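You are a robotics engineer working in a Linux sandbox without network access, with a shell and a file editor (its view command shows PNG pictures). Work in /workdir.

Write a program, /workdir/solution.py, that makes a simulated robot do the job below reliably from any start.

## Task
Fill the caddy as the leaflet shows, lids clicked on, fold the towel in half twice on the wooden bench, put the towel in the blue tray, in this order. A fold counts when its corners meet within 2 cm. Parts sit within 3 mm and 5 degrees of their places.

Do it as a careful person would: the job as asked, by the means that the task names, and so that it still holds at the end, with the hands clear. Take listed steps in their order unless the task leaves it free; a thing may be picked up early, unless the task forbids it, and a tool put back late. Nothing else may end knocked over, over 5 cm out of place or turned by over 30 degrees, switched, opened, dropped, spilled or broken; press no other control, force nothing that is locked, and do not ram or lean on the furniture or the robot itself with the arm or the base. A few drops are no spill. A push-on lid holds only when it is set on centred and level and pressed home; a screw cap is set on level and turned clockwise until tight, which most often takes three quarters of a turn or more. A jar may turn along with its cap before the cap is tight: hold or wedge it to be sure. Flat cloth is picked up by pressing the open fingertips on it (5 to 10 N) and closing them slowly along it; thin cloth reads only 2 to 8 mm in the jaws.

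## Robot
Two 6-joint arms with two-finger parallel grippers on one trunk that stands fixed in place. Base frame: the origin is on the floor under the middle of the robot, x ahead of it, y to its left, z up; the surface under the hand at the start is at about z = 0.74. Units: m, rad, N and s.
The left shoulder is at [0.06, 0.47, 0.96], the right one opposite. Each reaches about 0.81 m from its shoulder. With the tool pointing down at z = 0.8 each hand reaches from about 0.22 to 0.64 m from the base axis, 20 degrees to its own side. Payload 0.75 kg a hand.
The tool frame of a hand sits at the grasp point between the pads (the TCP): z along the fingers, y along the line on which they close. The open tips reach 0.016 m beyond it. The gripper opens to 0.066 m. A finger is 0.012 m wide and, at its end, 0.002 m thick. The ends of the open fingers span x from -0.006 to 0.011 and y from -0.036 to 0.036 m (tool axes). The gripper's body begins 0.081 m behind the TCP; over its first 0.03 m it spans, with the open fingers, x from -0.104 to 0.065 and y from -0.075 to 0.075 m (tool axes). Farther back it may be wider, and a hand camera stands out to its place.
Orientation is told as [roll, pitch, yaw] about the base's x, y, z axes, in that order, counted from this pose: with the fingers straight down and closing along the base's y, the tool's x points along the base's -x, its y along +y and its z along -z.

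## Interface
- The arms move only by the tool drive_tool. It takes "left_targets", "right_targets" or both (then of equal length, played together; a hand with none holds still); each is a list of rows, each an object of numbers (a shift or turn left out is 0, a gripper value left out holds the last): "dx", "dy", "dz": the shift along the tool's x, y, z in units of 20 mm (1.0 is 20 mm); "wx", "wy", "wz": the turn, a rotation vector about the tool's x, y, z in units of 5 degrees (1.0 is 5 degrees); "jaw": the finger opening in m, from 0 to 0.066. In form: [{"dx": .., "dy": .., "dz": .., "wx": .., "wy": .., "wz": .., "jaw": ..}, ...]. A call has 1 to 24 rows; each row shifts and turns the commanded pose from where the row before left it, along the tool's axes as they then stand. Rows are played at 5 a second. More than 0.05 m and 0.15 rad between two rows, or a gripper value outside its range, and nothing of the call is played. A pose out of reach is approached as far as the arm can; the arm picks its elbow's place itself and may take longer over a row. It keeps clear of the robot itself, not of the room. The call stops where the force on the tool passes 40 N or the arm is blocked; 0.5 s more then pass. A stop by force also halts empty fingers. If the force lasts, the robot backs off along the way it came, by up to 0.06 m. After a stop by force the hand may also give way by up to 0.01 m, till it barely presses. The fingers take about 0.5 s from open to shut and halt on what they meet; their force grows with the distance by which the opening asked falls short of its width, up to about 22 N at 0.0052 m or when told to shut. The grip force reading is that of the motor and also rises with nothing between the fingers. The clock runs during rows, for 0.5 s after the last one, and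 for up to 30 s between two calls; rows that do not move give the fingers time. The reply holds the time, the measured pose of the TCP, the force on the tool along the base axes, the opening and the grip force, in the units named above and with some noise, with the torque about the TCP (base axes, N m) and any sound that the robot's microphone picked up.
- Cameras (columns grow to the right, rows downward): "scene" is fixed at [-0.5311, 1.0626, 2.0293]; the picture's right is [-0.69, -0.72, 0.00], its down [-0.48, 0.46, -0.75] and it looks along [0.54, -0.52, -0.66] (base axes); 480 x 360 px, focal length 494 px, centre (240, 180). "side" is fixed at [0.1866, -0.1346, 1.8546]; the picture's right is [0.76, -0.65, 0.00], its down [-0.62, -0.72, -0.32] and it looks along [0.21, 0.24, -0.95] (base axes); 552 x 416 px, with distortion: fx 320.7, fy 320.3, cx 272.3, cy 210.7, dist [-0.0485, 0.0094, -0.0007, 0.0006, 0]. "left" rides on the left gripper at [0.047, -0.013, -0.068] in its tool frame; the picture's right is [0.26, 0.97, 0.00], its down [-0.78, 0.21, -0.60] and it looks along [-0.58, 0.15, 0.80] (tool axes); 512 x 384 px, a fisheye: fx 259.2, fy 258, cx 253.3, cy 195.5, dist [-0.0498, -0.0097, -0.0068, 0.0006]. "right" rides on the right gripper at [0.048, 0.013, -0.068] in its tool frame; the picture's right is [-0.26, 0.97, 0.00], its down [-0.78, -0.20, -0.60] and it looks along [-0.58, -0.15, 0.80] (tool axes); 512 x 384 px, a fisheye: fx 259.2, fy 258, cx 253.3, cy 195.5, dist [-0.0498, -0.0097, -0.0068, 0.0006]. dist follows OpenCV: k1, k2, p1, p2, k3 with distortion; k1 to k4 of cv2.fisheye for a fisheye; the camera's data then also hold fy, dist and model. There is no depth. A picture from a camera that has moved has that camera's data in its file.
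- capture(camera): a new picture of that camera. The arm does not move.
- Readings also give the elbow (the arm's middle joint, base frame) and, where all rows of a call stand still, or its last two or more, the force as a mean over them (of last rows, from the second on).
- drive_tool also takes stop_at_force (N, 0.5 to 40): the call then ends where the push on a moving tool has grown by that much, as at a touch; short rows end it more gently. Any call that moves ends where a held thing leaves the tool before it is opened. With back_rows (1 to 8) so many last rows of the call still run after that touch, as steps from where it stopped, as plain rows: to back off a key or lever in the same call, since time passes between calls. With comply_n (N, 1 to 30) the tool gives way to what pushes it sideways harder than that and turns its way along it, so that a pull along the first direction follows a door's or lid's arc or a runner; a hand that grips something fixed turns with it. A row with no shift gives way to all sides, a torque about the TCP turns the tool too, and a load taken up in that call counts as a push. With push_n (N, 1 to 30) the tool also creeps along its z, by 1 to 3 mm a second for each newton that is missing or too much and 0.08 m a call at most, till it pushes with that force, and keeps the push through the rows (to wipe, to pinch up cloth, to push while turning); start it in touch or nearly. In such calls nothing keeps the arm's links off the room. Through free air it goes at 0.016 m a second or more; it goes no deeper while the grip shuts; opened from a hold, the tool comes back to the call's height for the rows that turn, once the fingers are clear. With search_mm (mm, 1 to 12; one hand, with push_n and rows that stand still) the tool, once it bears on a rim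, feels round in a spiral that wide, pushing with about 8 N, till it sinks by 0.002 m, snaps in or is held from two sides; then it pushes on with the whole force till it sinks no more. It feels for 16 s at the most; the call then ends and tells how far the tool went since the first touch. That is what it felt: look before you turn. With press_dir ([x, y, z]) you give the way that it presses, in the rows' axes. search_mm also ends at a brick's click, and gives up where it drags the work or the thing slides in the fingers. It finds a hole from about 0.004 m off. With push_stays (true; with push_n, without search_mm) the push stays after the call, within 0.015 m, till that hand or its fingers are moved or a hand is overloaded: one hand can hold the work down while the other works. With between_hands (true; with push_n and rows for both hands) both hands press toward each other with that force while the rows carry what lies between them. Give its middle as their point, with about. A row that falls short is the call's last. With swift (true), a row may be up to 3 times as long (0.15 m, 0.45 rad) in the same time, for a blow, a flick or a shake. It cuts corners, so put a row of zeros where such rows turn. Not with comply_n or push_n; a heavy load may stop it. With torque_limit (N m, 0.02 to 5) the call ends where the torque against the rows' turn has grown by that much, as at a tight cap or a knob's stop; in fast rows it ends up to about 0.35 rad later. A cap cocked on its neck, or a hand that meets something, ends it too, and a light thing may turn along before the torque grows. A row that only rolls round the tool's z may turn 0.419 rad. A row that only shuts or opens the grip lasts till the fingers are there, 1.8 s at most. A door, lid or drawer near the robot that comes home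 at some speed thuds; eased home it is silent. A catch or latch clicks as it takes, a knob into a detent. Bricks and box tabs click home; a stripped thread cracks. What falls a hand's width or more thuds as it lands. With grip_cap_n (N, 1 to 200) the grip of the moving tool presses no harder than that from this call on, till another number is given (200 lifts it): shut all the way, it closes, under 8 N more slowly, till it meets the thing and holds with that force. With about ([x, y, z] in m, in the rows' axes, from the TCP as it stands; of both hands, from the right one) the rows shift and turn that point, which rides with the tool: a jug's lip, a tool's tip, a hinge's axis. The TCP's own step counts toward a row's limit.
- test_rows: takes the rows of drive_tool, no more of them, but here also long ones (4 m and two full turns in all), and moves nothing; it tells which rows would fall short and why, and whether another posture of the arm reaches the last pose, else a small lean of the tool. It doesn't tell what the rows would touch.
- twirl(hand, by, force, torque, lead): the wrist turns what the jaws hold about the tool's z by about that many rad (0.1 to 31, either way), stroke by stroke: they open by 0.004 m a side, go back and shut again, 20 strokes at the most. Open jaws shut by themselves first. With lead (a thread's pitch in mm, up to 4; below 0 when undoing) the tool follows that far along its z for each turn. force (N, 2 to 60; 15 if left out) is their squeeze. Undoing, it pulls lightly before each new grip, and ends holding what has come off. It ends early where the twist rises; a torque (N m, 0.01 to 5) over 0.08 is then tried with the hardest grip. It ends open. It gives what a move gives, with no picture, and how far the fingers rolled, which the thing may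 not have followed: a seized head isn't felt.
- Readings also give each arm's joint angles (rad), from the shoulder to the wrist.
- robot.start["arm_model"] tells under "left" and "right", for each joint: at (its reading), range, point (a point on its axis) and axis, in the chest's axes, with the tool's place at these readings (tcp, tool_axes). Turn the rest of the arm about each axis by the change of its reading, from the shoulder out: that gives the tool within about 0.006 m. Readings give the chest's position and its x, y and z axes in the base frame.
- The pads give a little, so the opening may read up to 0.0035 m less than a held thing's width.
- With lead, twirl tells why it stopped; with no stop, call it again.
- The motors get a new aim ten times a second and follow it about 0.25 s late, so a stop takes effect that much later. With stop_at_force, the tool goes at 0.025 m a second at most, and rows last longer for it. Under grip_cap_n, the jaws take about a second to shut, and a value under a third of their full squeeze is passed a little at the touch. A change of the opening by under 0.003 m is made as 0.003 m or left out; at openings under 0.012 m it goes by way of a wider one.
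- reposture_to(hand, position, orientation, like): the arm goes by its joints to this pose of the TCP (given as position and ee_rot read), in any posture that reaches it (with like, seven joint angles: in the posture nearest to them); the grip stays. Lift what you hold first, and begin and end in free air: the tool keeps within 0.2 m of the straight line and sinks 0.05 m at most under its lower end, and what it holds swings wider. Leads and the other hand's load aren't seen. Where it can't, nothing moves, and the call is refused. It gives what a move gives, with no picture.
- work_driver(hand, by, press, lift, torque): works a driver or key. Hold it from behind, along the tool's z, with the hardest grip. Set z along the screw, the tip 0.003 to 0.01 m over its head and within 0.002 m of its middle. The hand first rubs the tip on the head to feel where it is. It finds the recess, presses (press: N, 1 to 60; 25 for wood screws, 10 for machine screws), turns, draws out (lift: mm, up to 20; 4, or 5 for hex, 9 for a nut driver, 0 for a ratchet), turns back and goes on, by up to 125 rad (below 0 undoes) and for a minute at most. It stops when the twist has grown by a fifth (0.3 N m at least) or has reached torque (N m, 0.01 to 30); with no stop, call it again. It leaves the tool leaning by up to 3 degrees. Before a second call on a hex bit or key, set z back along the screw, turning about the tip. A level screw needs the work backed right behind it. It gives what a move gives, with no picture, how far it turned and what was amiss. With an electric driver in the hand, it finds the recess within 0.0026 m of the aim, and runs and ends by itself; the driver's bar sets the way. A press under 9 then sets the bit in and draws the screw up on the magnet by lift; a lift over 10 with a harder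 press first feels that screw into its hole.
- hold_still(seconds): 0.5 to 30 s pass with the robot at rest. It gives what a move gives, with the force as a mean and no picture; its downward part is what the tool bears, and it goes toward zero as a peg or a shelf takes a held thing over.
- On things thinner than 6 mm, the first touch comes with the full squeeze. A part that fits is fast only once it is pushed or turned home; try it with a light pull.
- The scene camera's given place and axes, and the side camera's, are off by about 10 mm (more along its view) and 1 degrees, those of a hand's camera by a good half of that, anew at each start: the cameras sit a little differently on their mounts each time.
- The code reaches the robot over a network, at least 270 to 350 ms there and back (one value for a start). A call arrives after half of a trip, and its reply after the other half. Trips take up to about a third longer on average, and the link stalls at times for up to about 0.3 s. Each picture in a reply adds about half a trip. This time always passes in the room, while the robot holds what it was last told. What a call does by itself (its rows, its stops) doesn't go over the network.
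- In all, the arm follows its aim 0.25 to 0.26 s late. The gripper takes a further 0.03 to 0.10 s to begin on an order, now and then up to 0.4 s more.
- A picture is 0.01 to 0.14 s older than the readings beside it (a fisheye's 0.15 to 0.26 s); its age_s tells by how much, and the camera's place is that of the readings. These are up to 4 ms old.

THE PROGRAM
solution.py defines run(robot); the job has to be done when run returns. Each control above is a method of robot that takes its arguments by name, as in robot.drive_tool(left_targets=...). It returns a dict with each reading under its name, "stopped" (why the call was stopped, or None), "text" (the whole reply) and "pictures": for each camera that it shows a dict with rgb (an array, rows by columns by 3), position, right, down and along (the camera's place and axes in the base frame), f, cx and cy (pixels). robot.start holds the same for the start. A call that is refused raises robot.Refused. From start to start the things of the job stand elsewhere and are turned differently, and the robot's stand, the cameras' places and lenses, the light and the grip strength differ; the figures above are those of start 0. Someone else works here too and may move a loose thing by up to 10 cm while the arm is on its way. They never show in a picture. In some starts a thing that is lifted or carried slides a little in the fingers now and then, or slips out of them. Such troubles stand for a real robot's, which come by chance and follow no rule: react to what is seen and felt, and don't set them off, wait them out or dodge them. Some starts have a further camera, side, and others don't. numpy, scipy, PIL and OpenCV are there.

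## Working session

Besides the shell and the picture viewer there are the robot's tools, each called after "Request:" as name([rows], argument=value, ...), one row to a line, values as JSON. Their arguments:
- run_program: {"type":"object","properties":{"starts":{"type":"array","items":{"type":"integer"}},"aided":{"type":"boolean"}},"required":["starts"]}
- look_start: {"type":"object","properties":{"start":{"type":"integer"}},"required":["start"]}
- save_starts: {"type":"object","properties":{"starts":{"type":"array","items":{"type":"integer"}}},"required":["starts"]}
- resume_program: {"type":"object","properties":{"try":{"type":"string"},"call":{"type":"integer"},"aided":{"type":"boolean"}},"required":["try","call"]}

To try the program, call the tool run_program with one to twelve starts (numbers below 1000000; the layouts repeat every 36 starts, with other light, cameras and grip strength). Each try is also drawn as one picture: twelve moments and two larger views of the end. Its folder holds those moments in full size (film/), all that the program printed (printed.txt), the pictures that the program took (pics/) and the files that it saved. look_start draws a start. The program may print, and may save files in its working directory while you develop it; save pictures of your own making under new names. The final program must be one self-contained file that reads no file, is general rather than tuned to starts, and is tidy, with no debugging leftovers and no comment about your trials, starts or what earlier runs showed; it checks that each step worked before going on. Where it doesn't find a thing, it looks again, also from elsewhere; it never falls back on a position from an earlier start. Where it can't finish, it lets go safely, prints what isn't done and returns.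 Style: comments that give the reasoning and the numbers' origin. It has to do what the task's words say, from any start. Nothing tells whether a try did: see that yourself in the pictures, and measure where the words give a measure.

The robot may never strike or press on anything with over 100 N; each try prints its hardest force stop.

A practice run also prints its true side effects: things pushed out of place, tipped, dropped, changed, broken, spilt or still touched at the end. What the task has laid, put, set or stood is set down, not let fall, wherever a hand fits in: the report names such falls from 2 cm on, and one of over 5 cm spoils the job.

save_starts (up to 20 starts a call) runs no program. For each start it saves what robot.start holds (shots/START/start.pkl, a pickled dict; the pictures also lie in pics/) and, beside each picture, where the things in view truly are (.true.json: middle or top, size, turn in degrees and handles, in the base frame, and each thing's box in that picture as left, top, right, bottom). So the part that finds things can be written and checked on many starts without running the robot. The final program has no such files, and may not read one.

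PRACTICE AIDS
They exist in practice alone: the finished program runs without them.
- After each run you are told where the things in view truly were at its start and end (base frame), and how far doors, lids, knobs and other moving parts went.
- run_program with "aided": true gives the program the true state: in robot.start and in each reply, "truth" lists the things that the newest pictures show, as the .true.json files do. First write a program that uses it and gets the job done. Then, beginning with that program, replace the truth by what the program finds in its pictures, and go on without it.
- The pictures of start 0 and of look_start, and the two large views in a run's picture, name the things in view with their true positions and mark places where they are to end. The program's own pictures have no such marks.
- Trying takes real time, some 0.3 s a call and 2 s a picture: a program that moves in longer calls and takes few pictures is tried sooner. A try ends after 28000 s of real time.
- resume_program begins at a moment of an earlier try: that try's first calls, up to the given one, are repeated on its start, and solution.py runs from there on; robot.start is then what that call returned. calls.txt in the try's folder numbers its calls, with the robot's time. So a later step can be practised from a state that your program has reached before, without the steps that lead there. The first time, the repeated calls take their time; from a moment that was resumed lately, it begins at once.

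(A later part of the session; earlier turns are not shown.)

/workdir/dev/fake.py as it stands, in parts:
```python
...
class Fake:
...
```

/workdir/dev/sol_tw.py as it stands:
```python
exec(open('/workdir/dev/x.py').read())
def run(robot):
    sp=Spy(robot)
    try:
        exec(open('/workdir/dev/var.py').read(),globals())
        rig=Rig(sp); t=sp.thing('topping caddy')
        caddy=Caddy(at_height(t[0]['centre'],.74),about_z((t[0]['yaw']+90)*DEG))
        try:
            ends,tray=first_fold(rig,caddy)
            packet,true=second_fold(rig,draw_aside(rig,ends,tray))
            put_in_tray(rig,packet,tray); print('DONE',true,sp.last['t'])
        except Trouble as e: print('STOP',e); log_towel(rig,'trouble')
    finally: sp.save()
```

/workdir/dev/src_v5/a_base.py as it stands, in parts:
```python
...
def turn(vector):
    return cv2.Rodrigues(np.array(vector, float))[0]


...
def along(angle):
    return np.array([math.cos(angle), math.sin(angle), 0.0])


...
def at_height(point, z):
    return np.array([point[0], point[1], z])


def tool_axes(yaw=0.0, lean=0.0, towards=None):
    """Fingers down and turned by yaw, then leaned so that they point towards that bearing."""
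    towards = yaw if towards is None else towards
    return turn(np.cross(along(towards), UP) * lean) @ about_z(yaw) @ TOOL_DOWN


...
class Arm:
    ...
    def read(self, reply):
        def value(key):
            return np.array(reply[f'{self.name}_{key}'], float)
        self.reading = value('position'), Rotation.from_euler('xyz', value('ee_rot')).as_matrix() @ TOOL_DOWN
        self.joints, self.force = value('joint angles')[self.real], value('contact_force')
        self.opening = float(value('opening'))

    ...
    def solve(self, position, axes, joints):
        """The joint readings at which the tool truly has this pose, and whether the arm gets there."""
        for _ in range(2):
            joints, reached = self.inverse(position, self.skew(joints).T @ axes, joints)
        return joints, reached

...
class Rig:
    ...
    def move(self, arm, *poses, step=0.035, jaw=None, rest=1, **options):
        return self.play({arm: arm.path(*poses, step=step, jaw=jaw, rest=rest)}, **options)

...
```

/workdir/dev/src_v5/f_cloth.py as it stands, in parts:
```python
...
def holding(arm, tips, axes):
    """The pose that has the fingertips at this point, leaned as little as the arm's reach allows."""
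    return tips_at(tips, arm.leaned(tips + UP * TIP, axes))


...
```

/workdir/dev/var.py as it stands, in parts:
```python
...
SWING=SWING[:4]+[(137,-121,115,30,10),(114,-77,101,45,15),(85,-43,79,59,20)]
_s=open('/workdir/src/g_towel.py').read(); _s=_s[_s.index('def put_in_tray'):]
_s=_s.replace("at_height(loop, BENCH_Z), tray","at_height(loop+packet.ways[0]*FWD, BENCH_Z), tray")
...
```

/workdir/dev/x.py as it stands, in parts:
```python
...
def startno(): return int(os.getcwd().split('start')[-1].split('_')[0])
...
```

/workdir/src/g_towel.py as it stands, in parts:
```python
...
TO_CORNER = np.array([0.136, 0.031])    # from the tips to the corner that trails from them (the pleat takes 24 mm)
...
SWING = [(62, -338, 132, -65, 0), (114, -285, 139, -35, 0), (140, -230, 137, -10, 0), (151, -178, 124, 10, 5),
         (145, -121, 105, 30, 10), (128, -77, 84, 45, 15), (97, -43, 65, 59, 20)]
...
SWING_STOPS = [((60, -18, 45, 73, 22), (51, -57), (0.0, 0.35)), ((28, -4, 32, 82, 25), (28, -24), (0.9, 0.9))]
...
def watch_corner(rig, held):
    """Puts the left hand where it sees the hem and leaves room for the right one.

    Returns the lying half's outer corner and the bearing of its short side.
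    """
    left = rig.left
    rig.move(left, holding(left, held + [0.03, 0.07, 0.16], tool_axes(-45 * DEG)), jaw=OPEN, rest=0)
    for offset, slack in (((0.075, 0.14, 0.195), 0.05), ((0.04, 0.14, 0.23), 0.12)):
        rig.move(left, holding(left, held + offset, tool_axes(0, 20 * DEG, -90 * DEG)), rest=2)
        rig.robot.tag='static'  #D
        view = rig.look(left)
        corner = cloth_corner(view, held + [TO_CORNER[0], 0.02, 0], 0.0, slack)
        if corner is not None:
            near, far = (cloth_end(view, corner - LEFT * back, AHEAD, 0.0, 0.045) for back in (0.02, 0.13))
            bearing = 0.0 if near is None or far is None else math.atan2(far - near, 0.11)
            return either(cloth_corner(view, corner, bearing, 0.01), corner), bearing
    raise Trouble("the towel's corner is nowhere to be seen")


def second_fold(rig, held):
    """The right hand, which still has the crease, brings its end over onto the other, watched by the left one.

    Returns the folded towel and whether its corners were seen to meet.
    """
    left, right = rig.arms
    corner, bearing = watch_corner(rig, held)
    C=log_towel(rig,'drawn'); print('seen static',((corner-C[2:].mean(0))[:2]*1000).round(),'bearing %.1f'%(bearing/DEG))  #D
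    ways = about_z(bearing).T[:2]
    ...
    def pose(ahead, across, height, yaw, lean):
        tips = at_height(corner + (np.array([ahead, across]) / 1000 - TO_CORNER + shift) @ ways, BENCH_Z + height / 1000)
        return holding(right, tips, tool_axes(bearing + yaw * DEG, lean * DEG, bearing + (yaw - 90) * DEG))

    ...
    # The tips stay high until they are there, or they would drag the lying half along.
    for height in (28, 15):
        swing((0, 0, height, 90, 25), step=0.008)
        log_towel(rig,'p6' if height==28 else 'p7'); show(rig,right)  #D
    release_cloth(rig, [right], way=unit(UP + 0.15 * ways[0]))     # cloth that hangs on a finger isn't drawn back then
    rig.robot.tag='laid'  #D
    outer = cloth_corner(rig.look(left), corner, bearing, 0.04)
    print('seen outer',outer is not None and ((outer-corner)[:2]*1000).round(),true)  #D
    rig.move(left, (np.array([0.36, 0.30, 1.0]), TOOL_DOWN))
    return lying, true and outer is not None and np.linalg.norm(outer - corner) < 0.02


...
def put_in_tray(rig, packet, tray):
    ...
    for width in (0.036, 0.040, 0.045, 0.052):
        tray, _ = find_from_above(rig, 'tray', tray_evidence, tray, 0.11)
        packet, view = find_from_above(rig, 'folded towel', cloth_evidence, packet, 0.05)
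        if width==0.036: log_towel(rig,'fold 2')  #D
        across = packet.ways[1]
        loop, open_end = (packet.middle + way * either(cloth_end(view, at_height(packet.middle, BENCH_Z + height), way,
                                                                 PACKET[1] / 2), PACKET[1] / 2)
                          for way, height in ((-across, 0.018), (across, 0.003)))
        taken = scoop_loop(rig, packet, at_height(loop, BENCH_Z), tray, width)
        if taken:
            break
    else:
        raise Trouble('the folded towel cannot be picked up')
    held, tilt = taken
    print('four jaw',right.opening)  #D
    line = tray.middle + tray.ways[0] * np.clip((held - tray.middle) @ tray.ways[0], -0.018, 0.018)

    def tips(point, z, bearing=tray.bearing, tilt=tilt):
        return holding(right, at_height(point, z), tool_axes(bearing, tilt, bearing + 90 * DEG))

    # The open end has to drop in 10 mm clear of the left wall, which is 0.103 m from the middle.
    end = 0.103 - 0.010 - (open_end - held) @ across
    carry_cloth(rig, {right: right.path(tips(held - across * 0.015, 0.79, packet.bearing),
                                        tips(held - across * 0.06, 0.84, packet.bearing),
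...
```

View /workdir/view/s.png

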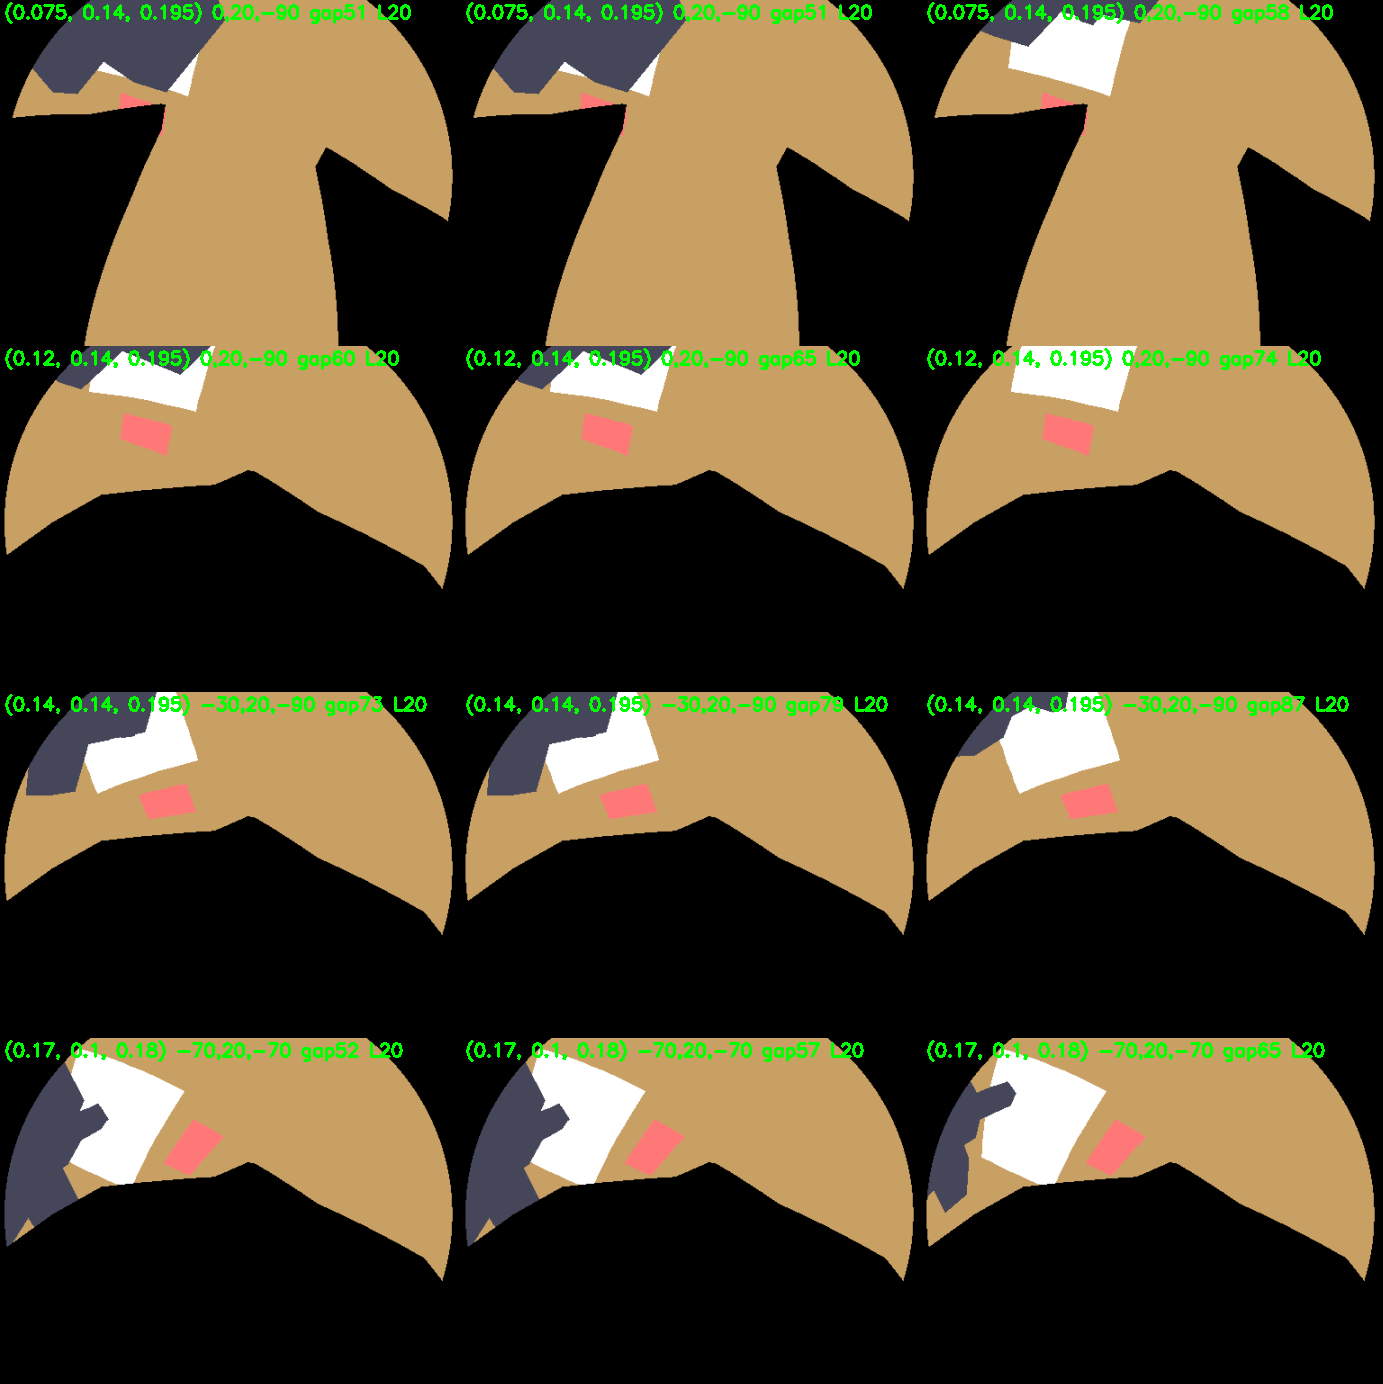

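```bash
cd /workdir; python - <<'E'
s=open('src/g_towel.py').read()
old=s[s.index("    rig.move(left, holding(left, held + [0.03, 0.07, 0.16]"):s.index("        rig.robot.tag='static'")]
new='''    rig.move(left, holding(left, held + [0.03, 0.07, 0.16], tool_axes(-45 * DEG)), jaw=OPEN, rest=0)
    # From over the corner, with the fingers shut, neither they nor the right hand hide the hem.
    for offset, slack in (((0.14, 0.12, 0.18), 0.05), ((0.11, 0.14, 0.24), 0.12)):
        rig.move(left, holding(left, held + offset, tool_axes(-25 * DEG, 20 * DEG, -90 * DEG)), jaw=0.0, rest=2)
'''
s=s.replace(old,new).replace("rig.move(left, (np.array([0.36, 0.30, 1.0]), TOOL_DOWN))\n    return lying","rig.move(left, (np.array([0.36, 0.30, 1.0]), TOOL_DOWN), jaw=OPEN)\n    return lying")
open('src/g_towel.py','w').write(s)
E
cd dev; python wv.py "[((0.14,0.12,0.18),-25,20,-90),((0.11,0.14,0.24),-25,20,-90)]"; cat > wv2.py <<'E'
import sys,numpy as np
exec(open('/workdir/dev/x.py').read())
from fake import Fake
rig=Rig(Fake('075_start229')); left,right=rig.arms
print(np.degrees(right.limits).round().tolist())
for corner in ([.468,.09,.74],[.462,-.008,.74],[.514,.04,.74],[.44,.1,.74]):
  for R in ([0]*10,[12,22,28,30,30,28,24,18,12,5]):
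    q=right.joints; o=[]
    q,_=right.solve(*holding(right,np.array([.33,-.3,.85]),tool_axes(0)),q); q,_=right.solve(*holding(right,np.array([.33,-.3,.85]),tool_axes(-80*DEG)),q)
    for (a,c,h,yaw,lean),roll in zip(SWING+[s[0] for s in SWING_STOPS]+[(0,0,15,90,25)],R):
        tips=at_height(corner+np.r_[np.array([a,c])/1000-TO_CORNER,0],BENCH_Z+h/1000)
        p,A=holding(right,tips,turn(np.cross(along(yaw*DEG),UP)*roll*DEG)@tool_axes(yaw*DEG,lean*DEG,(yaw-90)*DEG))
        q,ok=right.solve(p,A,q); m=np.minimum(q-right.limits[:,0],right.limits[:,1]-q)
        o.append('%2.0f/%2.0f%s m%d:%.0f'%(np.degrees(np.arcsin(A[:,2]@along(yaw*DEG))),np.degrees(np.arcsin(A[:,2]@along((yaw-90)*DEG))),'' if ok else '!',m.argmin(),np.degrees(m.min())))
    print(corner[:2],' | '.join(o))
E
python wv2.py
```

```text
[[-175.0, 175.0], [-104.0, 70.0], [2.0, 178.0], [-175.0, 175.0], [-105.0, 126.0], [-175.0, 175.0]]
[0.468, 0.09]  0/ 0 m1:57 |  0/ 0 m1:45 |  0/ 0 m1:35 |  0/ 5 m1:22 |  4/ 9 m1:15 |  8/15 m1:13 |  7/21 m1:11 |  4/23 m1:10 |  0/25 m1:9 |  0/25 m1:13
[0.468, 0.09] 12/ 0 m1:56 | 22/-0 m1:48 | 28/ 0 m1:45 | 30/ 5 m1:39 | 29/10 m1:33 | 27/15 m1:28 | 22/20 m1:24 | 17/22 m1:21 | 11/25 m1:19 |  5/25 m1:16
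[0.462, -0.008]  0/ 0 m2:61 |  0/ 0 m1:54 |  0/ 0 m1:46 |  0/ 5 m1:37 |  0/10 m1:31 |  0/15 m1:27 |  0/20 m1:26 | -0/22 m1:28 |  0/25 m1:29 |  0/25 m1:29
[0.462, -0.008] 12/ 0 m2:59 | 22/-0 m1:59 | 28/ 0 m1:56 | 30/ 5 m1:51 | 29/10 m1:46 | 27/15 m1:41 | 22/20 m1:38 | 17/22 m1:36 | 11/25 m1:34 |  5/25 m1:32
[0.514, 0.04]  0/ 0 m1:54 |  0/ 0 m1:42 |  0/ 0 m1:33 |  0/ 5 m1:21 |  4/ 9 m1:16 |  6/15 m1:14 |  3/21 m1:12 | -0/22 m1:13 |  0/25 m1:16 |  0/25 m1:19
[0.514, 0.04] 12/ 0 m1:53 | 22/-0 m1:47 | 28/ 0 m1:45 | 30/ 5 m1:40 | 29/10 m1:34 | 27/15 m1:30 | 22/20 m1:27 | 17/22 m1:25 | 11/25 m1:23 |  5/25 m1:22
[0.44, 0.1]  0/ 0 m1:60 |  0/ 0 m1:49 |  0/ 0 m1:39 |  0/ 5 m1:26 |  1/10 m1:15 |  6/14 m1:13 |  6/20 m1:11 |  3/23 m1:10 |  0/25 m1:10 |  0/25 m1:12
[0.44, 0.1] 12/ 0 m1:58 | 22/-0 m1:51 | 28/ 0 m1:47 | 30/ 5 m1:41 | 29/10 m1:35 | 27/15 m1:29 | 22/20 m1:25 | 17/22 m1:22 | 11/25 m1:19 |  5/25 m1:16
```

View /workdir/view/s.png

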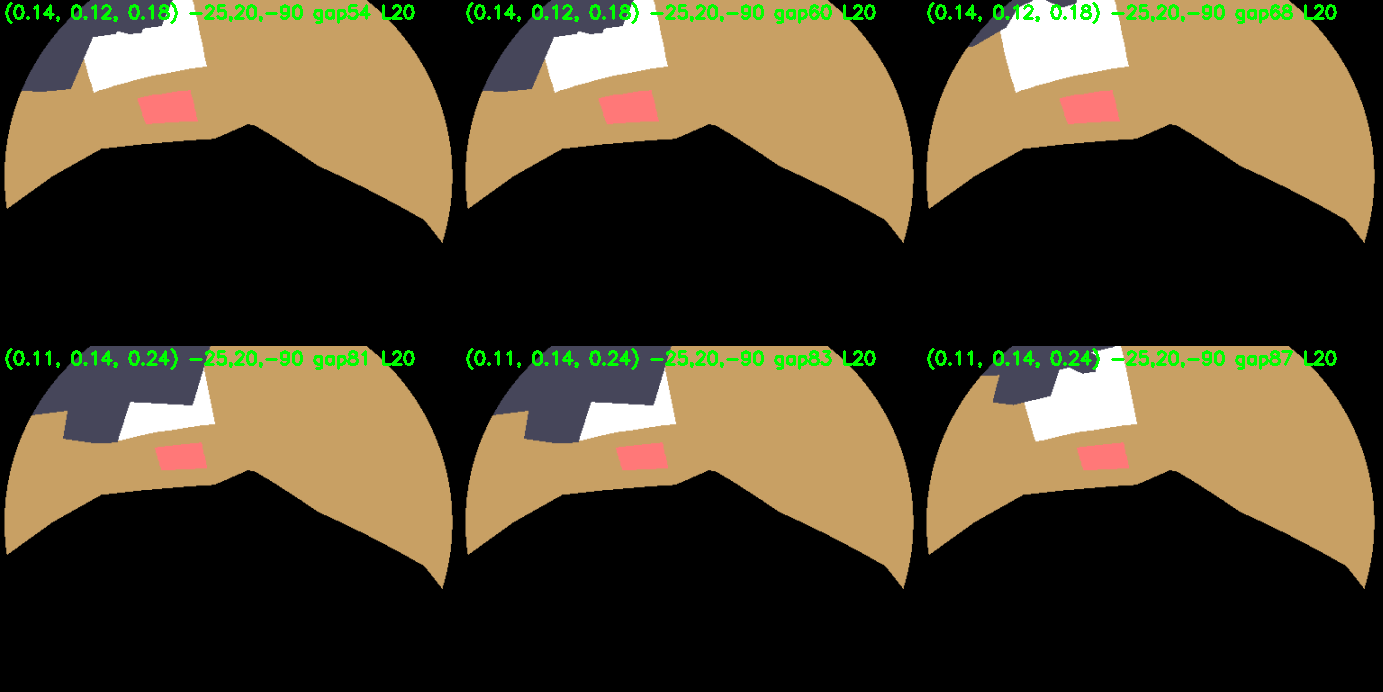

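```bash
cd /workdir; cat > dev/var.py <<'E'
V=startno()%2; FWD=(-0.012,-0.016)[V]; print('VAR',V)
_s=open('/workdir/src/g_towel.py').read(); _s=_s[_s.index('def second_fold'):]
_s=_s.replace("at_height(loop, BENCH_Z), tray","at_height(loop+packet.ways[0]*FWD, BENCH_Z), tray")
_s=_s.replace("np.clip((held - tray.middle) @ tray.ways[0], -0.018, 0.018)","(FWD+np.clip((held - tray.middle) @ tray.ways[0]-FWD, -0.018, 0.018))")
_s=_s.replace("tips, tool_axes(bearing + yaw * DEG,","tips, turn(np.cross(along(bearing+yaw*DEG),UP)*DEG*np.interp(yaw,[-65,-35,-10,10,30,45,59,73,82,90],[12,22,28,30,30,28,24,18,12,5]))@tool_axes(bearing + yaw * DEG,")
exec(_s)
E
cp dev/sol_tw.py solution.py
```

```text
(no output)
```

Request:
run_program(starts=[235,236,237,238,239,240,241,242,243,244,245,246], aided=true)

```text
start 235: the program ran to its end; ended at 158 s after 80 calls; force stops 0; side effects: none; picture: runs/076_start235/film.png
truly, at the start (base frame, m): topping caddy middle [0.329, 0.375, 0.755], turned -96.0 degrees; syrup bottle middle [0.61, 0.355, 0.799], turned 179.0 degrees; oil bottle middle [0.757, 0.494, 0.799], turned -17.0 degrees; sugar shaker middle [0.678, 0.307, 0.772], turned 10.0 degrees; cocoa shaker middle [0.486, 0.392, 0.772], turned 5.0 degrees; bottle lid middle [0.662, 0.441, 0.757], turned 15.0 degrees; bottle lid middle [0.595, 0.446, 0.757], turned 157.0 degrees; shaker lid middle [0.301, 0.545, 0.747], turned 77.0 degrees; shaker lid middle [0.516, 0.494, 0.747], turned -96.0 degrees; towel middle [0.492, 0.062, 0.741], its own corners [[0.35, -0.186, 0.741], [0.666, -0.159, 0.741], [0.629, 0.301, 0.741], [0.313, 0.274, 0.743]], 100% lying open; wooden bench top [0.56, 0.05, 0.74], turned -90.0 degrees; blue tray top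 [0.415, -0.315, 0.745], turned -90.0 degrees; blue tray middle [0.415, -0.315, 0.755], turned -90.0 degrees
truly, at the end (base frame, m): topping caddy middle [0.329, 0.375, 0.755], turned -96.0 degrees; syrup bottle middle [0.61, 0.355, 0.799], turned 179.0 degrees; oil bottle middle [0.757, 0.494, 0.799], turned -17.0 degrees; sugar shaker middle [0.678, 0.307, 0.772], turned 10.0 degrees; cocoa shaker middle [0.486, 0.392, 0.772], turned 5.0 degrees; bottle lid middle [0.662, 0.441, 0.757], turned 15.0 degrees; bottle lid middle [0.595, 0.446, 0.757], turned 157.0 degrees; shaker lid middle [0.301, 0.545, 0.747], turned 77.0 degrees; shaker lid middle [0.516, 0.494, 0.747], turned -96.0 degrees; towel middle [0.389, -0.327, 0.752], its own corners [[0.444, -0.212, 0.755], [0.445, -0.215, 0.752], [0.443, -0.213, 0.748], [0.437, -0.214, 0.746]], 24% lying open; wooden bench top [0.56, 0.05, 0.74], turned -90.0 degrees; blue tray top [0.415, -0.315, 0.745], turned -90.0 degrees; blue tray middle [0.415, -0.315, 0.755], turned -90.0 degrees

start 236: the program ran to its end; ended at 153 s after 80 calls; force stops 0; side effects: none; picture: runs/076_start236/film.png
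truly, at the start (base frame, m): topping caddy middle [0.31, 0.367, 0.755], turned -93.0 degrees; syrup bottle middle [0.711, 0.476, 0.799], turned -128.0 degrees; oil bottle middle [0.535, 0.419, 0.799], turned -57.0 degrees; sugar shaker middle [0.457, 0.418, 0.772], turned 120.0 degrees; cocoa shaker middle [0.474, 0.574, 0.772], turned -156.0 degrees; bottle lid middle [0.326, 0.472, 0.757], turned -164.0 degrees; bottle lid middle [0.683, 0.373, 0.757], turned -113.0 degrees; shaker lid middle [0.566, 0.345, 0.747], turned -146.0 degrees; shaker lid middle [0.639, 0.53, 0.747], turned 55.0 degrees; towel middle [0.442, 0.048, 0.741], its own corners [[0.27, -0.18, 0.741], [0.587, -0.193, 0.741], [0.607, 0.268, 0.741], [0.291, 0.281, 0.743]], 100% lying open; wooden bench top [0.56, 0.05, 0.74], turned -90.0 degrees; blue tray top [0.415, -0.315, 0.745], turned -90.0 degrees; blue tray middle [0.415, -0.315, 0.755], turned -90.0 degrees
truly, at the end (base frame, m): topping caddy middle [0.31, 0.367, 0.755], turned -93.0 degrees; syrup bottle middle [0.711, 0.476, 0.799], turned -128.0 degrees; oil bottle middle [0.535, 0.419, 0.799], turned -57.0 degrees; sugar shaker middle [0.457, 0.418, 0.772], turned 120.0 degrees; cocoa shaker middle [0.474, 0.574, 0.772], turned -156.0 degrees; bottle lid middle [0.326, 0.472, 0.757], turned -164.0 degrees; bottle lid middle [0.683, 0.373, 0.757], turned -113.0 degrees; shaker lid middle [0.566, 0.345, 0.747], turned -146.0 degrees; shaker lid middle [0.639, 0.53, 0.747], turned 55.0 degrees; towel middle [0.388, -0.332, 0.753], its own corners [[0.47, -0.239, 0.752], [0.469, -0.239, 0.749], [0.465, -0.225, 0.747], [0.466, -0.231, 0.746]], 24% lying open; wooden bench top [0.56, 0.05, 0.74], turned -90.0 degrees; blue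 tray top [0.415, -0.315, 0.745], turned -90.0 degrees; blue tray middle [0.415, -0.315, 0.755], turned -90.0 degrees

start 237: the program ran to its end; ended at 160 s after 80 calls; force stops 0; side effects: none; picture: runs/076_start237/film.png
truly, at the start (base frame, m): topping caddy middle [0.328, 0.406, 0.755], turned -91.0 degrees; syrup bottle middle [0.544, 0.368, 0.799], turned -47.0 degrees; oil bottle middle [0.64, 0.46, 0.799], turned 159.0 degrees; sugar shaker middle [0.55, 0.467, 0.772], turned 106.0 degrees; cocoa shaker middle [0.403, 0.569, 0.772], turned 111.0 degrees; bottle lid middle [0.44, 0.465, 0.757], turned -128.0 degrees; bottle lid middle [0.281, 0.536, 0.757], turned -169.0 degrees; shaker lid middle [0.443, 0.333, 0.747], turned 66.0 degrees; shaker lid middle [0.735, 0.344, 0.747], turned 88.0 degrees; towel middle [0.452, 0.054, 0.741], its own corners [[0.286, -0.179, 0.741], [0.604, -0.183, 0.741], [0.611, 0.279, 0.741], [0.294, 0.282, 0.743]], 100% lying open; wooden bench top [0.56, 0.05, 0.74], turned -90.0 degrees; blue tray top [0.415, -0.315, 0.745], turned -90.0 degrees; blue tray middle [0.415, -0.315, 0.755], turned -90.0 degrees
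truly, at the end (base frame, m): topping caddy middle [0.328, 0.406, 0.755], turned -91.0 degrees; syrup bottle middle [0.544, 0.368, 0.799], turned -47.0 degrees; oil bottle middle [0.64, 0.46, 0.799], turned 159.0 degrees; sugar shaker middle [0.55, 0.467, 0.772], turned 106.0 degrees; cocoa shaker middle [0.403, 0.569, 0.772], turned 111.0 degrees; bottle lid middle [0.44, 0.465, 0.757], turned -128.0 degrees; bottle lid middle [0.281, 0.536, 0.757], turned -169.0 degrees; shaker lid middle [0.443, 0.333, 0.747], turned 66.0 degrees; shaker lid middle [0.735, 0.344, 0.747], turned 88.0 degrees; towel middle [0.388, -0.327, 0.752], its own corners [[0.453, -0.225, 0.754], [0.452, -0.221, 0.753], [0.446, -0.212, 0.765], [0.447, -0.212, 0.755]], 25% lying open; wooden bench top [0.56, 0.05, 0.74], turned -90.0 degrees; blue tray top [0.415, -0.315, 0.745], turned -90.0 degrees; blue tray middle [0.415, -0.315, 0.755], turned -90.0 degrees

start 238: the program ran to its end; ended at 167 s after 80 calls; force stops 0; side effects: none; picture: runs/076_start238/film.png
truly, at the start (base frame, m): topping caddy middle [0.393, 0.335, 0.755], turned -90.0 degrees; syrup bottle middle [0.577, 0.313, 0.799], turned 71.0 degrees; oil bottle middle [0.533, 0.416, 0.799], turned -102.0 degrees; sugar shaker middle [0.674, 0.29, 0.772], turned -31.0 degrees; cocoa shaker middle [0.591, 0.566, 0.772], turned 3.0 degrees; bottle lid middle [0.664, 0.438, 0.757], turned 148.0 degrees; bottle lid middle [0.5, 0.282, 0.757], turned -155.0 degrees; shaker lid middle [0.436, 0.478, 0.747], turned -43.0 degrees; shaker lid middle [0.329, 0.489, 0.747], turned 170.0 degrees; towel middle [0.547, 0.004, 0.741], its own corners [[0.371, -0.221, 0.741], [0.688, -0.239, 0.741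], [0.717, 0.22, 0.741], [0.401, 0.239, 0.743]], 100% lying open; wooden bench top [0.61, 0.0, 0.74], turned -90.0 degrees; blue tray top [0.465, -0.365, 0.745], turned -90.0 degrees; blue tray middle [0.465, -0.365, 0.755], turned -90.0 degrees
truly, at the end (base frame, m): topping caddy middle [0.393, 0.335, 0.755], turned -90.0 degrees; syrup bottle middle [0.577, 0.313, 0.799], turned 71.0 degrees; oil bottle middle [0.533, 0.416, 0.799], turned -102.0 degrees; sugar shaker middle [0.674, 0.29, 0.772], turned -31.0 degrees; cocoa shaker middle [0.591, 0.566, 0.772], turned 3.0 degrees; bottle lid middle [0.664, 0.438, 0.757], turned 148.0 degrees; bottle lid middle [0.5, 0.282, 0.757], turned -155.0 degrees; shaker lid middle [0.436, 0.478, 0.747], turned -43.0 degrees; shaker lid middle [0.329, 0.489, 0.747], turned 170.0 degrees; towel middle [0.449, -0.375, 0.752], its own corners [[0.526, -0.269, 0.752], [0.526, -0.269, 0.75], [0.523, -0.27, 0.748], [0.521, -0.275, 0.746]], 24% lying open; wooden bench top [0.61, 0.0, 0.74], turned -90.0 degrees; blue tray top [0.465, -0.365, 0.745], turned -90.0 degrees; blue tray middle [0.465, -0.365, 0.755], turned -90.0 degrees

start 239: the program ran to its end; ended at 159 s after 80 calls; force stops 0; side effects: none; picture: runs/076_start239/film.png
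truly, at the start (base frame, m): topping caddy middle [0.337, 0.391, 0.755], turned -115.0 degrees; syrup bottle middle [0.501, 0.315, 0.799], turned 178.0 degrees; oil bottle middle [0.544, 0.429, 0.799], turned 169.0 degrees; sugar shaker middle [0.476, 0.516, 0.772], turned -165.0 degrees; cocoa shaker middle [0.68, 0.481, 0.772], turned 81.0 degrees; bottle lid middle [0.615, 0.453, 0.757], turned 131.0 degrees; bottle lid middle [0.361, 0.568, 0.757], turned 73.0 degrees; shaker lid middle [0.422, 0.59, 0.747], turned -1.0 degrees; shaker lid middle [0.645, 0.374, 0.747], turned -52.0 degrees; towel middle [0.477, 0.062, 0.741], its own corners [[0.305, -0.166, 0.741], [0.622, -0.179, 0.741], [0.642, 0.281, 0.741], [0.327, 0.295, 0.743]], 100% lying open; wooden bench top [0.56, 0.05, 0.74], turned -90.0 degrees; blue tray top [0.415, -0.315, 0.745], turned -90.0 degrees; blue tray middle [0.415, -0.315, 0.755], turned -90.0 degrees
truly, at the end (base frame, m): topping caddy middle [0.337, 0.391, 0.755], turned -115.0 degrees; syrup bottle middle [0.501, 0.315, 0.799], turned 178.0 degrees; oil bottle middle [0.544, 0.429, 0.799], turned 169.0 degrees; sugar shaker middle [0.476, 0.516, 0.772], turned -165.0 degrees; cocoa shaker middle [0.68, 0.481, 0.772], turned 81.0 degrees; bottle lid middle [0.615, 0.453, 0.757], turned 131.0 degrees; bottle lid middle [0.361, 0.568, 0.757], turned 73.0 degrees; shaker lid middle [0.422, 0.59, 0.747], turned -1.0 degrees; shaker lid middle [0.645, 0.374, 0.747], turned -52.0 degrees; towel middle [0.368, -0.317, 0.753], its own corners [[0.413, -0.205, 0.78], [0.419, -0.213, 0.768], [0.417, -0.212, 0.77], [0.423, -0.212, 0.754]], 24% lying open; wooden bench top [0.56, 0.05, 0.74], turned -90.0 degrees; blue tray top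 [0.415, -0.315, 0.745], turned -90.0 degrees; blue tray middle [0.415, -0.315, 0.755], turned -90.0 degrees; topping set leaflet middle [0.647, 0.064, 0.873], turned -62.0 degrees

start 240: the program ran to its end; ended at 149 s after 80 calls; force stops 0; side effects: none; picture: runs/076_start240/film.png
truly, at the start (base frame, m): topping caddy middle [0.322, 0.382, 0.755], turned -76.0 degrees; syrup bottle middle [0.412, 0.571, 0.799], turned -17.0 degrees; oil bottle middle [0.551, 0.331, 0.799], turned -62.0 degrees; sugar shaker middle [0.69, 0.475, 0.772], turned -8.0 degrees; cocoa shaker middle [0.598, 0.421, 0.772], turned 142.0 degrees; bottle lid middle [0.702, 0.409, 0.757], turned 116.0 degrees; bottle lid middle [0.53, 0.427, 0.757], turned 87.0 degrees; shaker lid middle [0.622, 0.587, 0.747], turned 4.0 degrees; shaker lid middle [0.677, 0.307, 0.747], turned 139.0 degrees; towel middle [0.452, 0.054, 0.741], its own corners [[0.286, -0.179, 0.741], [0.604, -0.183, 0.741], [0.611, 0.279, 0.741], [0.294, 0.282, 0.743]], 100% lying open; wooden bench top [0.56, 0.05, 0.74], turned -90.0 degrees; blue tray top [0.415, -0.315, 0.745], turned -90.0 degrees; blue tray middle [0.415, -0.315, 0.755], turned -90.0 degrees
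truly, at the end (base frame, m): topping caddy middle [0.322, 0.382, 0.755], turned -76.0 degrees; syrup bottle middle [0.412, 0.571, 0.799], turned -17.0 degrees; oil bottle middle [0.551, 0.331, 0.799], turned -62.0 degrees; sugar shaker middle [0.69, 0.475, 0.772], turned -8.0 degrees; cocoa shaker middle [0.598, 0.421, 0.772], turned 142.0 degrees; bottle lid middle [0.702, 0.409, 0.757], turned 116.0 degrees; bottle lid middle [0.53, 0.427, 0.757], turned 87.0 degrees; shaker lid middle [0.622, 0.587, 0.747], turned 4.0 degrees; shaker lid middle [0.677, 0.307, 0.747], turned 139.0 degrees; towel middle [0.374, -0.326, 0.752], its own corners [[0.434, -0.218, 0.757], [0.433, -0.217, 0.757], [0.436, -0.212, 0.758], [0.435, -0.212, 0.754]], 25% lying open; wooden bench top [0.56, 0.05, 0.74], turned -90.0 degrees; blue tray top [0.415, -0.315, 0.745], turned -90.0 degrees; blue tray middle [0.415, -0.315, 0.755], turned -90.0 degrees

start 241: the program ran to its end; ended at 149 s after 80 calls; force stops 0; side effects: none; picture: runs/076_start241/film.png
truly, at the start (base frame, m): topping caddy middle [0.358, 0.368, 0.755], turned -86.0 degrees; syrup bottle middle [0.743, 0.449, 0.799], turned -123.0 degrees; oil bottle middle [0.589, 0.397, 0.799], turned -176.0 degrees; sugar shaker middle [0.635, 0.474, 0.772], turned 48.0 degrees; cocoa shaker middle [0.34, 0.549, 0.772], turned 158.0 degrees; bottle lid middle [0.564, 0.576, 0.757], turned -1.0 degrees; bottle lid middle [0.473, 0.363, 0.757], turned -87.0 degrees; shaker lid middle [0.493, 0.545, 0.747], turned -47.0 degrees; shaker lid middle [0.667, 0.552, 0.747], turned 90.0 degrees; towel middle [0.474, 0.071, 0.741], its own corners [[0.303, -0.157, 0.741], [0.619, -0.17, 0.741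], [0.64, 0.291, 0.741], [0.325, 0.298, 0.754]], 100% lying open; wooden bench top [0.56, 0.05, 0.74], turned -90.0 degrees; blue tray top [0.415, -0.315, 0.745], turned -90.0 degrees; blue tray middle [0.415, -0.315, 0.755], turned -90.0 degrees
truly, at the end (base frame, m): topping caddy middle [0.358, 0.368, 0.755], turned -86.0 degrees; syrup bottle middle [0.743, 0.449, 0.799], turned -123.0 degrees; oil bottle middle [0.589, 0.397, 0.799], turned -176.0 degrees; sugar shaker middle [0.635, 0.474, 0.772], turned 48.0 degrees; cocoa shaker middle [0.34, 0.549, 0.772], turned 158.0 degrees; bottle lid middle [0.564, 0.576, 0.757], turned -1.0 degrees; bottle lid middle [0.473, 0.363, 0.757], turned -87.0 degrees; shaker lid middle [0.493, 0.545, 0.747], turned -47.0 degrees; shaker lid middle [0.667, 0.552, 0.747], turned 90.0 degrees; towel middle [0.389, -0.325, 0.752], its own corners [[0.463, -0.218, 0.751], [0.461, -0.216, 0.75], [0.466, -0.22, 0.747], [0.465, -0.226, 0.746]], 24% lying open; wooden bench top [0.56, 0.05, 0.74], turned -90.0 degrees; blue tray top [0.415, -0.315, 0.745], turned -90.0 degrees; blue tray middle [0.415, -0.315, 0.755], turned -90.0 degrees

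start 242: the program ran to its end; ended at 155 s after 81 calls; force stops 0; side effects: none; picture: runs/076_start242/film.png
truly, at the start (base frame, m): topping caddy middle [0.359, 0.385, 0.755], turned -91.0 degrees; syrup bottle middle [0.441, 0.527, 0.799], turned -64.0 degrees; oil bottle middle [0.483, 0.385, 0.799], turned 30.0 degrees; sugar shaker middle [0.732, 0.539, 0.772], turned -57.0 degrees; cocoa shaker middle [0.722, 0.312, 0.772], turned -133.0 degrees; bottle lid middle [0.444, 0.627, 0.757], turned 66.0 degrees; bottle lid middle [0.506, 0.32, 0.757], turned -22.0 degrees; shaker lid middle [0.359, 0.54, 0.747], turned -98.0 degrees; shaker lid middle [0.604, 0.439, 0.747], turned -49.0 degrees; towel middle [0.452, 0.054, 0.741], its own corners [[0.286, -0.179, 0.741], [0.604, -0.183, 0.741], [0.611, 0.279, 0.741], [0.294, 0.282, 0.743]], 100% lying open; wooden bench top [0.56, 0.05, 0.74], turned -90.0 degrees; blue tray top [0.415, -0.315, 0.745], turned -90.0 degrees; blue tray middle [0.415, -0.315, 0.755], turned -90.0 degrees
truly, at the end (base frame, m): topping caddy middle [0.359, 0.385, 0.755], turned -91.0 degrees; syrup bottle middle [0.441, 0.527, 0.799], turned -64.0 degrees; oil bottle middle [0.483, 0.385, 0.799], turned 30.0 degrees; sugar shaker middle [0.732, 0.539, 0.772], turned -57.0 degrees; cocoa shaker middle [0.722, 0.312, 0.772], turned -133.0 degrees; bottle lid middle [0.444, 0.627, 0.757], turned 66.0 degrees; bottle lid middle [0.506, 0.32, 0.757], turned -22.0 degrees; shaker lid middle [0.359, 0.54, 0.747], turned -98.0 degrees; shaker lid middle [0.604, 0.439, 0.747], turned -49.0 degrees; towel middle [0.394, -0.328, 0.753], its own corners [[0.454, -0.22, 0.756], [0.457, -0.213, 0.753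], [0.456, -0.216, 0.747], [0.454, -0.222, 0.746]], 24% lying open; wooden bench top [0.56, 0.05, 0.74], turned -90.0 degrees; blue tray top [0.415, -0.315, 0.745], turned -90.0 degrees; blue tray middle [0.415, -0.315, 0.755], turned -90.0 degrees

start 243: the program ran to its end; ended at 165 s after 80 calls; force stops 0; side effects: none; picture: runs/076_start243/film.png
truly, at the start (base frame, m): topping caddy middle [0.274, 0.355, 0.755], turned -92.0 degrees; syrup bottle middle [0.676, 0.338, 0.799], turned -69.0 degrees; oil bottle middle [0.294, 0.467, 0.799], turned -145.0 degrees; sugar shaker middle [0.663, 0.256, 0.772], turned -96.0 degrees; cocoa shaker middle [0.612, 0.525, 0.772], turned 117.0 degrees; bottle lid middle [0.546, 0.45, 0.757], turned 2.0 degrees; bottle lid middle [0.733, 0.297, 0.757], turned -2.0 degrees; shaker lid middle [0.398, 0.367, 0.747], turned -124.0 degrees; shaker lid middle [0.56, 0.326, 0.747], turned -148.0 degrees; towel middle [0.455, 0.017, 0.741], its own corners [[0.285, -0.212, 0.741], [0.601, -0.223, 0.741], [0.617, 0.237, 0.747], [0.302, 0.248, 0.743]], 100% lying open; wooden bench top [0.51, 0.0, 0.74], turned -90.0 degrees; blue tray top [0.365, -0.365, 0.745], turned -90.0 degrees; topping set leaflet middle [0.709, -0.003, 0.873], turned -90.0 degrees
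truly, at the end (base frame, m): topping caddy middle [0.274, 0.355, 0.755], turned -92.0 degrees; syrup bottle middle [0.676, 0.338, 0.799], turned -69.0 degrees; oil bottle middle [0.294, 0.467, 0.799], turned -145.0 degrees; sugar shaker middle [0.663, 0.256, 0.772], turned -96.0 degrees; cocoa shaker middle [0.612, 0.525, 0.772], turned 117.0 degrees; bottle lid middle [0.546, 0.45, 0.757], turned 2.0 degrees; bottle lid middle [0.733, 0.297, 0.757], turned -2.0 degrees; shaker lid middle [0.398, 0.367, 0.747], turned -124.0 degrees; shaker lid middle [0.56, 0.326, 0.747], turned -148.0 degrees; towel middle [0.357, -0.376, 0.753], its own corners [[0.421, -0.267, 0.752], [0.418, -0.266, 0.751], [0.423, -0.262, 0.746], [0.424, -0.27, 0.746]], 25% lying open; wooden bench top [0.51, 0.0, 0.74], turned -90.0 degrees; blue tray top [0.365, -0.365, 0.745], turned -90.0 degrees; blue tray middle [0.365, -0.365, 0.755], turned -90.0 degrees

start 244: the program ran to its end; ended at 155 s after 80 calls; force stops 0; side effects: none; picture: runs/076_start244/film.png
truly, at the start (base frame, m): topping caddy middle [0.358, 0.353, 0.755], turned -87.0 degrees; syrup bottle middle [0.467, 0.575, 0.799], turned 156.0 degrees; oil bottle middle [0.572, 0.386, 0.799], turned -76.0 degrees; sugar shaker middle [0.606, 0.456, 0.772], turned -174.0 degrees; cocoa shaker middle [0.64, 0.339, 0.772], turned -35.0 degrees; bottle lid middle [0.622, 0.272, 0.757], turned -58.0 degrees; bottle lid middle [0.477, 0.36, 0.757], turned -65.0 degrees; shaker lid middle [0.778, 0.401, 0.747], turned 96.0 degrees; shaker lid middle [0.518, 0.478, 0.747], turned 2.0 degrees; towel middle [0.463, 0.008, 0.741], its own corners [[0.314, -0.236, 0.741], [0.631, -0.217, 0.741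], [0.606, 0.243, 0.741], [0.289, 0.224, 0.743]], 100% lying open; wooden bench top [0.61, 0.0, 0.74], turned -90.0 degrees; blue tray top [0.465, -0.365, 0.745], turned -90.0 degrees; blue tray middle [0.465, -0.365, 0.755], turned -90.0 degrees
truly, at the end (base frame, m): topping caddy middle [0.358, 0.353, 0.755], turned -87.0 degrees; syrup bottle middle [0.467, 0.575, 0.799], turned 156.0 degrees; oil bottle middle [0.572, 0.386, 0.799], turned -76.0 degrees; sugar shaker middle [0.606, 0.456, 0.772], turned -174.0 degrees; cocoa shaker middle [0.64, 0.339, 0.772], turned -35.0 degrees; bottle lid middle [0.622, 0.272, 0.757], turned -58.0 degrees; bottle lid middle [0.477, 0.36, 0.757], turned -65.0 degrees; shaker lid middle [0.778, 0.401, 0.747], turned 96.0 degrees; shaker lid middle [0.518, 0.478, 0.747], turned 2.0 degrees; towel middle [0.43, -0.375, 0.752], its own corners [[0.499, -0.273, 0.754], [0.495, -0.269, 0.754], [0.491, -0.262, 0.766], [0.49, -0.262, 0.758]], 25% lying open; wooden bench top [0.61, 0.0, 0.74], turned -90.0 degrees; blue tray top [0.465, -0.365, 0.745], turned -90.0 degrees; blue tray middle [0.465, -0.365, 0.755], turned -90.0 degrees

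start 245: the program ran to its end; ended at 151 s after 80 calls; force stops 0; side effects: none; picture: runs/076_start245/film.png
truly, at the start (base frame, m): topping caddy middle [0.384, 0.379, 0.755], turned -91.0 degrees; syrup bottle middle [0.748, 0.291, 0.799], turned -55.0 degrees; oil bottle middle [0.543, 0.476, 0.799], turned 102.0 degrees; sugar shaker middle [0.536, 0.376, 0.772], turned 158.0 degrees; cocoa shaker middle [0.495, 0.288, 0.772], turned -67.0 degrees; bottle lid middle [0.6, 0.413, 0.757], turned 83.0 degrees; bottle lid middle [0.63, 0.325, 0.757], turned -117.0 degrees; shaker lid middle [0.429, 0.537, 0.747], turned 168.0 degrees; shaker lid middle [0.702, 0.366, 0.747], turned -146.0 degrees; towel middle [0.531, -0.008, 0.741], its own corners [[0.368, -0.243, 0.741], [0.685, -0.243, 0.741], [0.688, 0.218, 0.741], [0.371, 0.219, 0.743]], 100% lying open; wooden bench top [0.61, 0.0, 0.74], turned -90.0 degrees; blue tray top [0.465, -0.365, 0.745], turned -90.0 degrees; blue tray middle [0.465, -0.365, 0.755], turned -90.0 degrees
truly, at the end (base frame, m): topping caddy middle [0.384, 0.379, 0.755], turned -91.0 degrees; syrup bottle middle [0.748, 0.291, 0.799], turned -55.0 degrees; oil bottle middle [0.543, 0.476, 0.799], turned 102.0 degrees; sugar shaker middle [0.536, 0.376, 0.772], turned 158.0 degrees; cocoa shaker middle [0.495, 0.288, 0.772], turned -67.0 degrees; bottle lid middle [0.6, 0.413, 0.757], turned 83.0 degrees; bottle lid middle [0.63, 0.325, 0.757], turned -117.0 degrees; shaker lid middle [0.429, 0.537, 0.747], turned 168.0 degrees; shaker lid middle [0.702, 0.366, 0.747], turned -146.0 degrees; towel middle [0.422, -0.376, 0.752], its own corners [[0.482, -0.272, 0.755], [0.479, -0.265,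 0.758], [0.479, -0.262, 0.758], [0.482, -0.262, 0.746]], 24% lying open; wooden bench top [0.61, 0.0, 0.74], turned -90.0 degrees; blue tray top [0.465, -0.365, 0.745], turned -90.0 degrees; blue tray middle [0.465, -0.365, 0.755], turned -90.0 degrees

start 246: the program ran to its end; ended at 153 s after 80 calls; force stops 0; side effects: none; picture: runs/076_start246/film.png
truly, at the start (base frame, m): topping caddy middle [0.368, 0.389, 0.755], turned -124.0 degrees; syrup bottle middle [0.573, 0.321, 0.799], turned 126.0 degrees; oil bottle middle [0.389, 0.575, 0.799], turned 29.0 degrees; sugar shaker middle [0.624, 0.617, 0.772], turned 21.0 degrees; cocoa shaker middle [0.744, 0.36, 0.772], turned -74.0 degrees; bottle lid middle [0.617, 0.438, 0.757], turned -2.0 degrees; bottle lid middle [0.524, 0.43, 0.757], turned 34.0 degrees; shaker lid middle [0.682, 0.288, 0.747], turned -2.0 degrees; shaker lid middle [0.705, 0.45, 0.747], turned -22.0 degrees; towel middle [0.432, 0.06, 0.741], its own corners [[0.271, -0.176, 0.741], [0.588, -0.174, 0.741], [0.587, 0.287, 0.741], [0.27, 0.285, 0.743]], 100% lying open; wooden bench top [0.56, 0.05, 0.74], turned -90.0 degrees; blue tray top [0.415, -0.315, 0.745], turned -90.0 degrees; blue tray middle [0.415, -0.315, 0.755], turned -90.0 degrees
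truly, at the end (base frame, m): topping caddy middle [0.368, 0.389, 0.755], turned -124.0 degrees; syrup bottle middle [0.573, 0.321, 0.799], turned 126.0 degrees; oil bottle middle [0.389, 0.575, 0.799], turned 29.0 degrees; sugar shaker middle [0.624, 0.617, 0.772], turned 21.0 degrees; cocoa shaker middle [0.744, 0.36, 0.772], turned -74.0 degrees; bottle lid middle [0.617, 0.438, 0.757], turned -2.0 degrees; bottle lid middle [0.524, 0.43, 0.757], turned 34.0 degrees; shaker lid middle [0.682, 0.288, 0.747], turned -2.0 degrees; shaker lid middle [0.705, 0.45, 0.747], turned -22.0 degrees; towel middle [0.374, -0.327, 0.752], its own corners [[0.438, -0.221, 0.755], [0.435, -0.219, 0.755], [0.435, -0.212, 0.758], [0.437, -0.212, 0.746]], 24% lying open; wooden bench top [0.56, 0.05, 0.74], turned -90.0 degrees; blue tray top [0.415, -0.315, 0.745], turned -90.0 degrees; blue tray middle [0.415, -0.315, 0.755], turned -90.0 degrees
```

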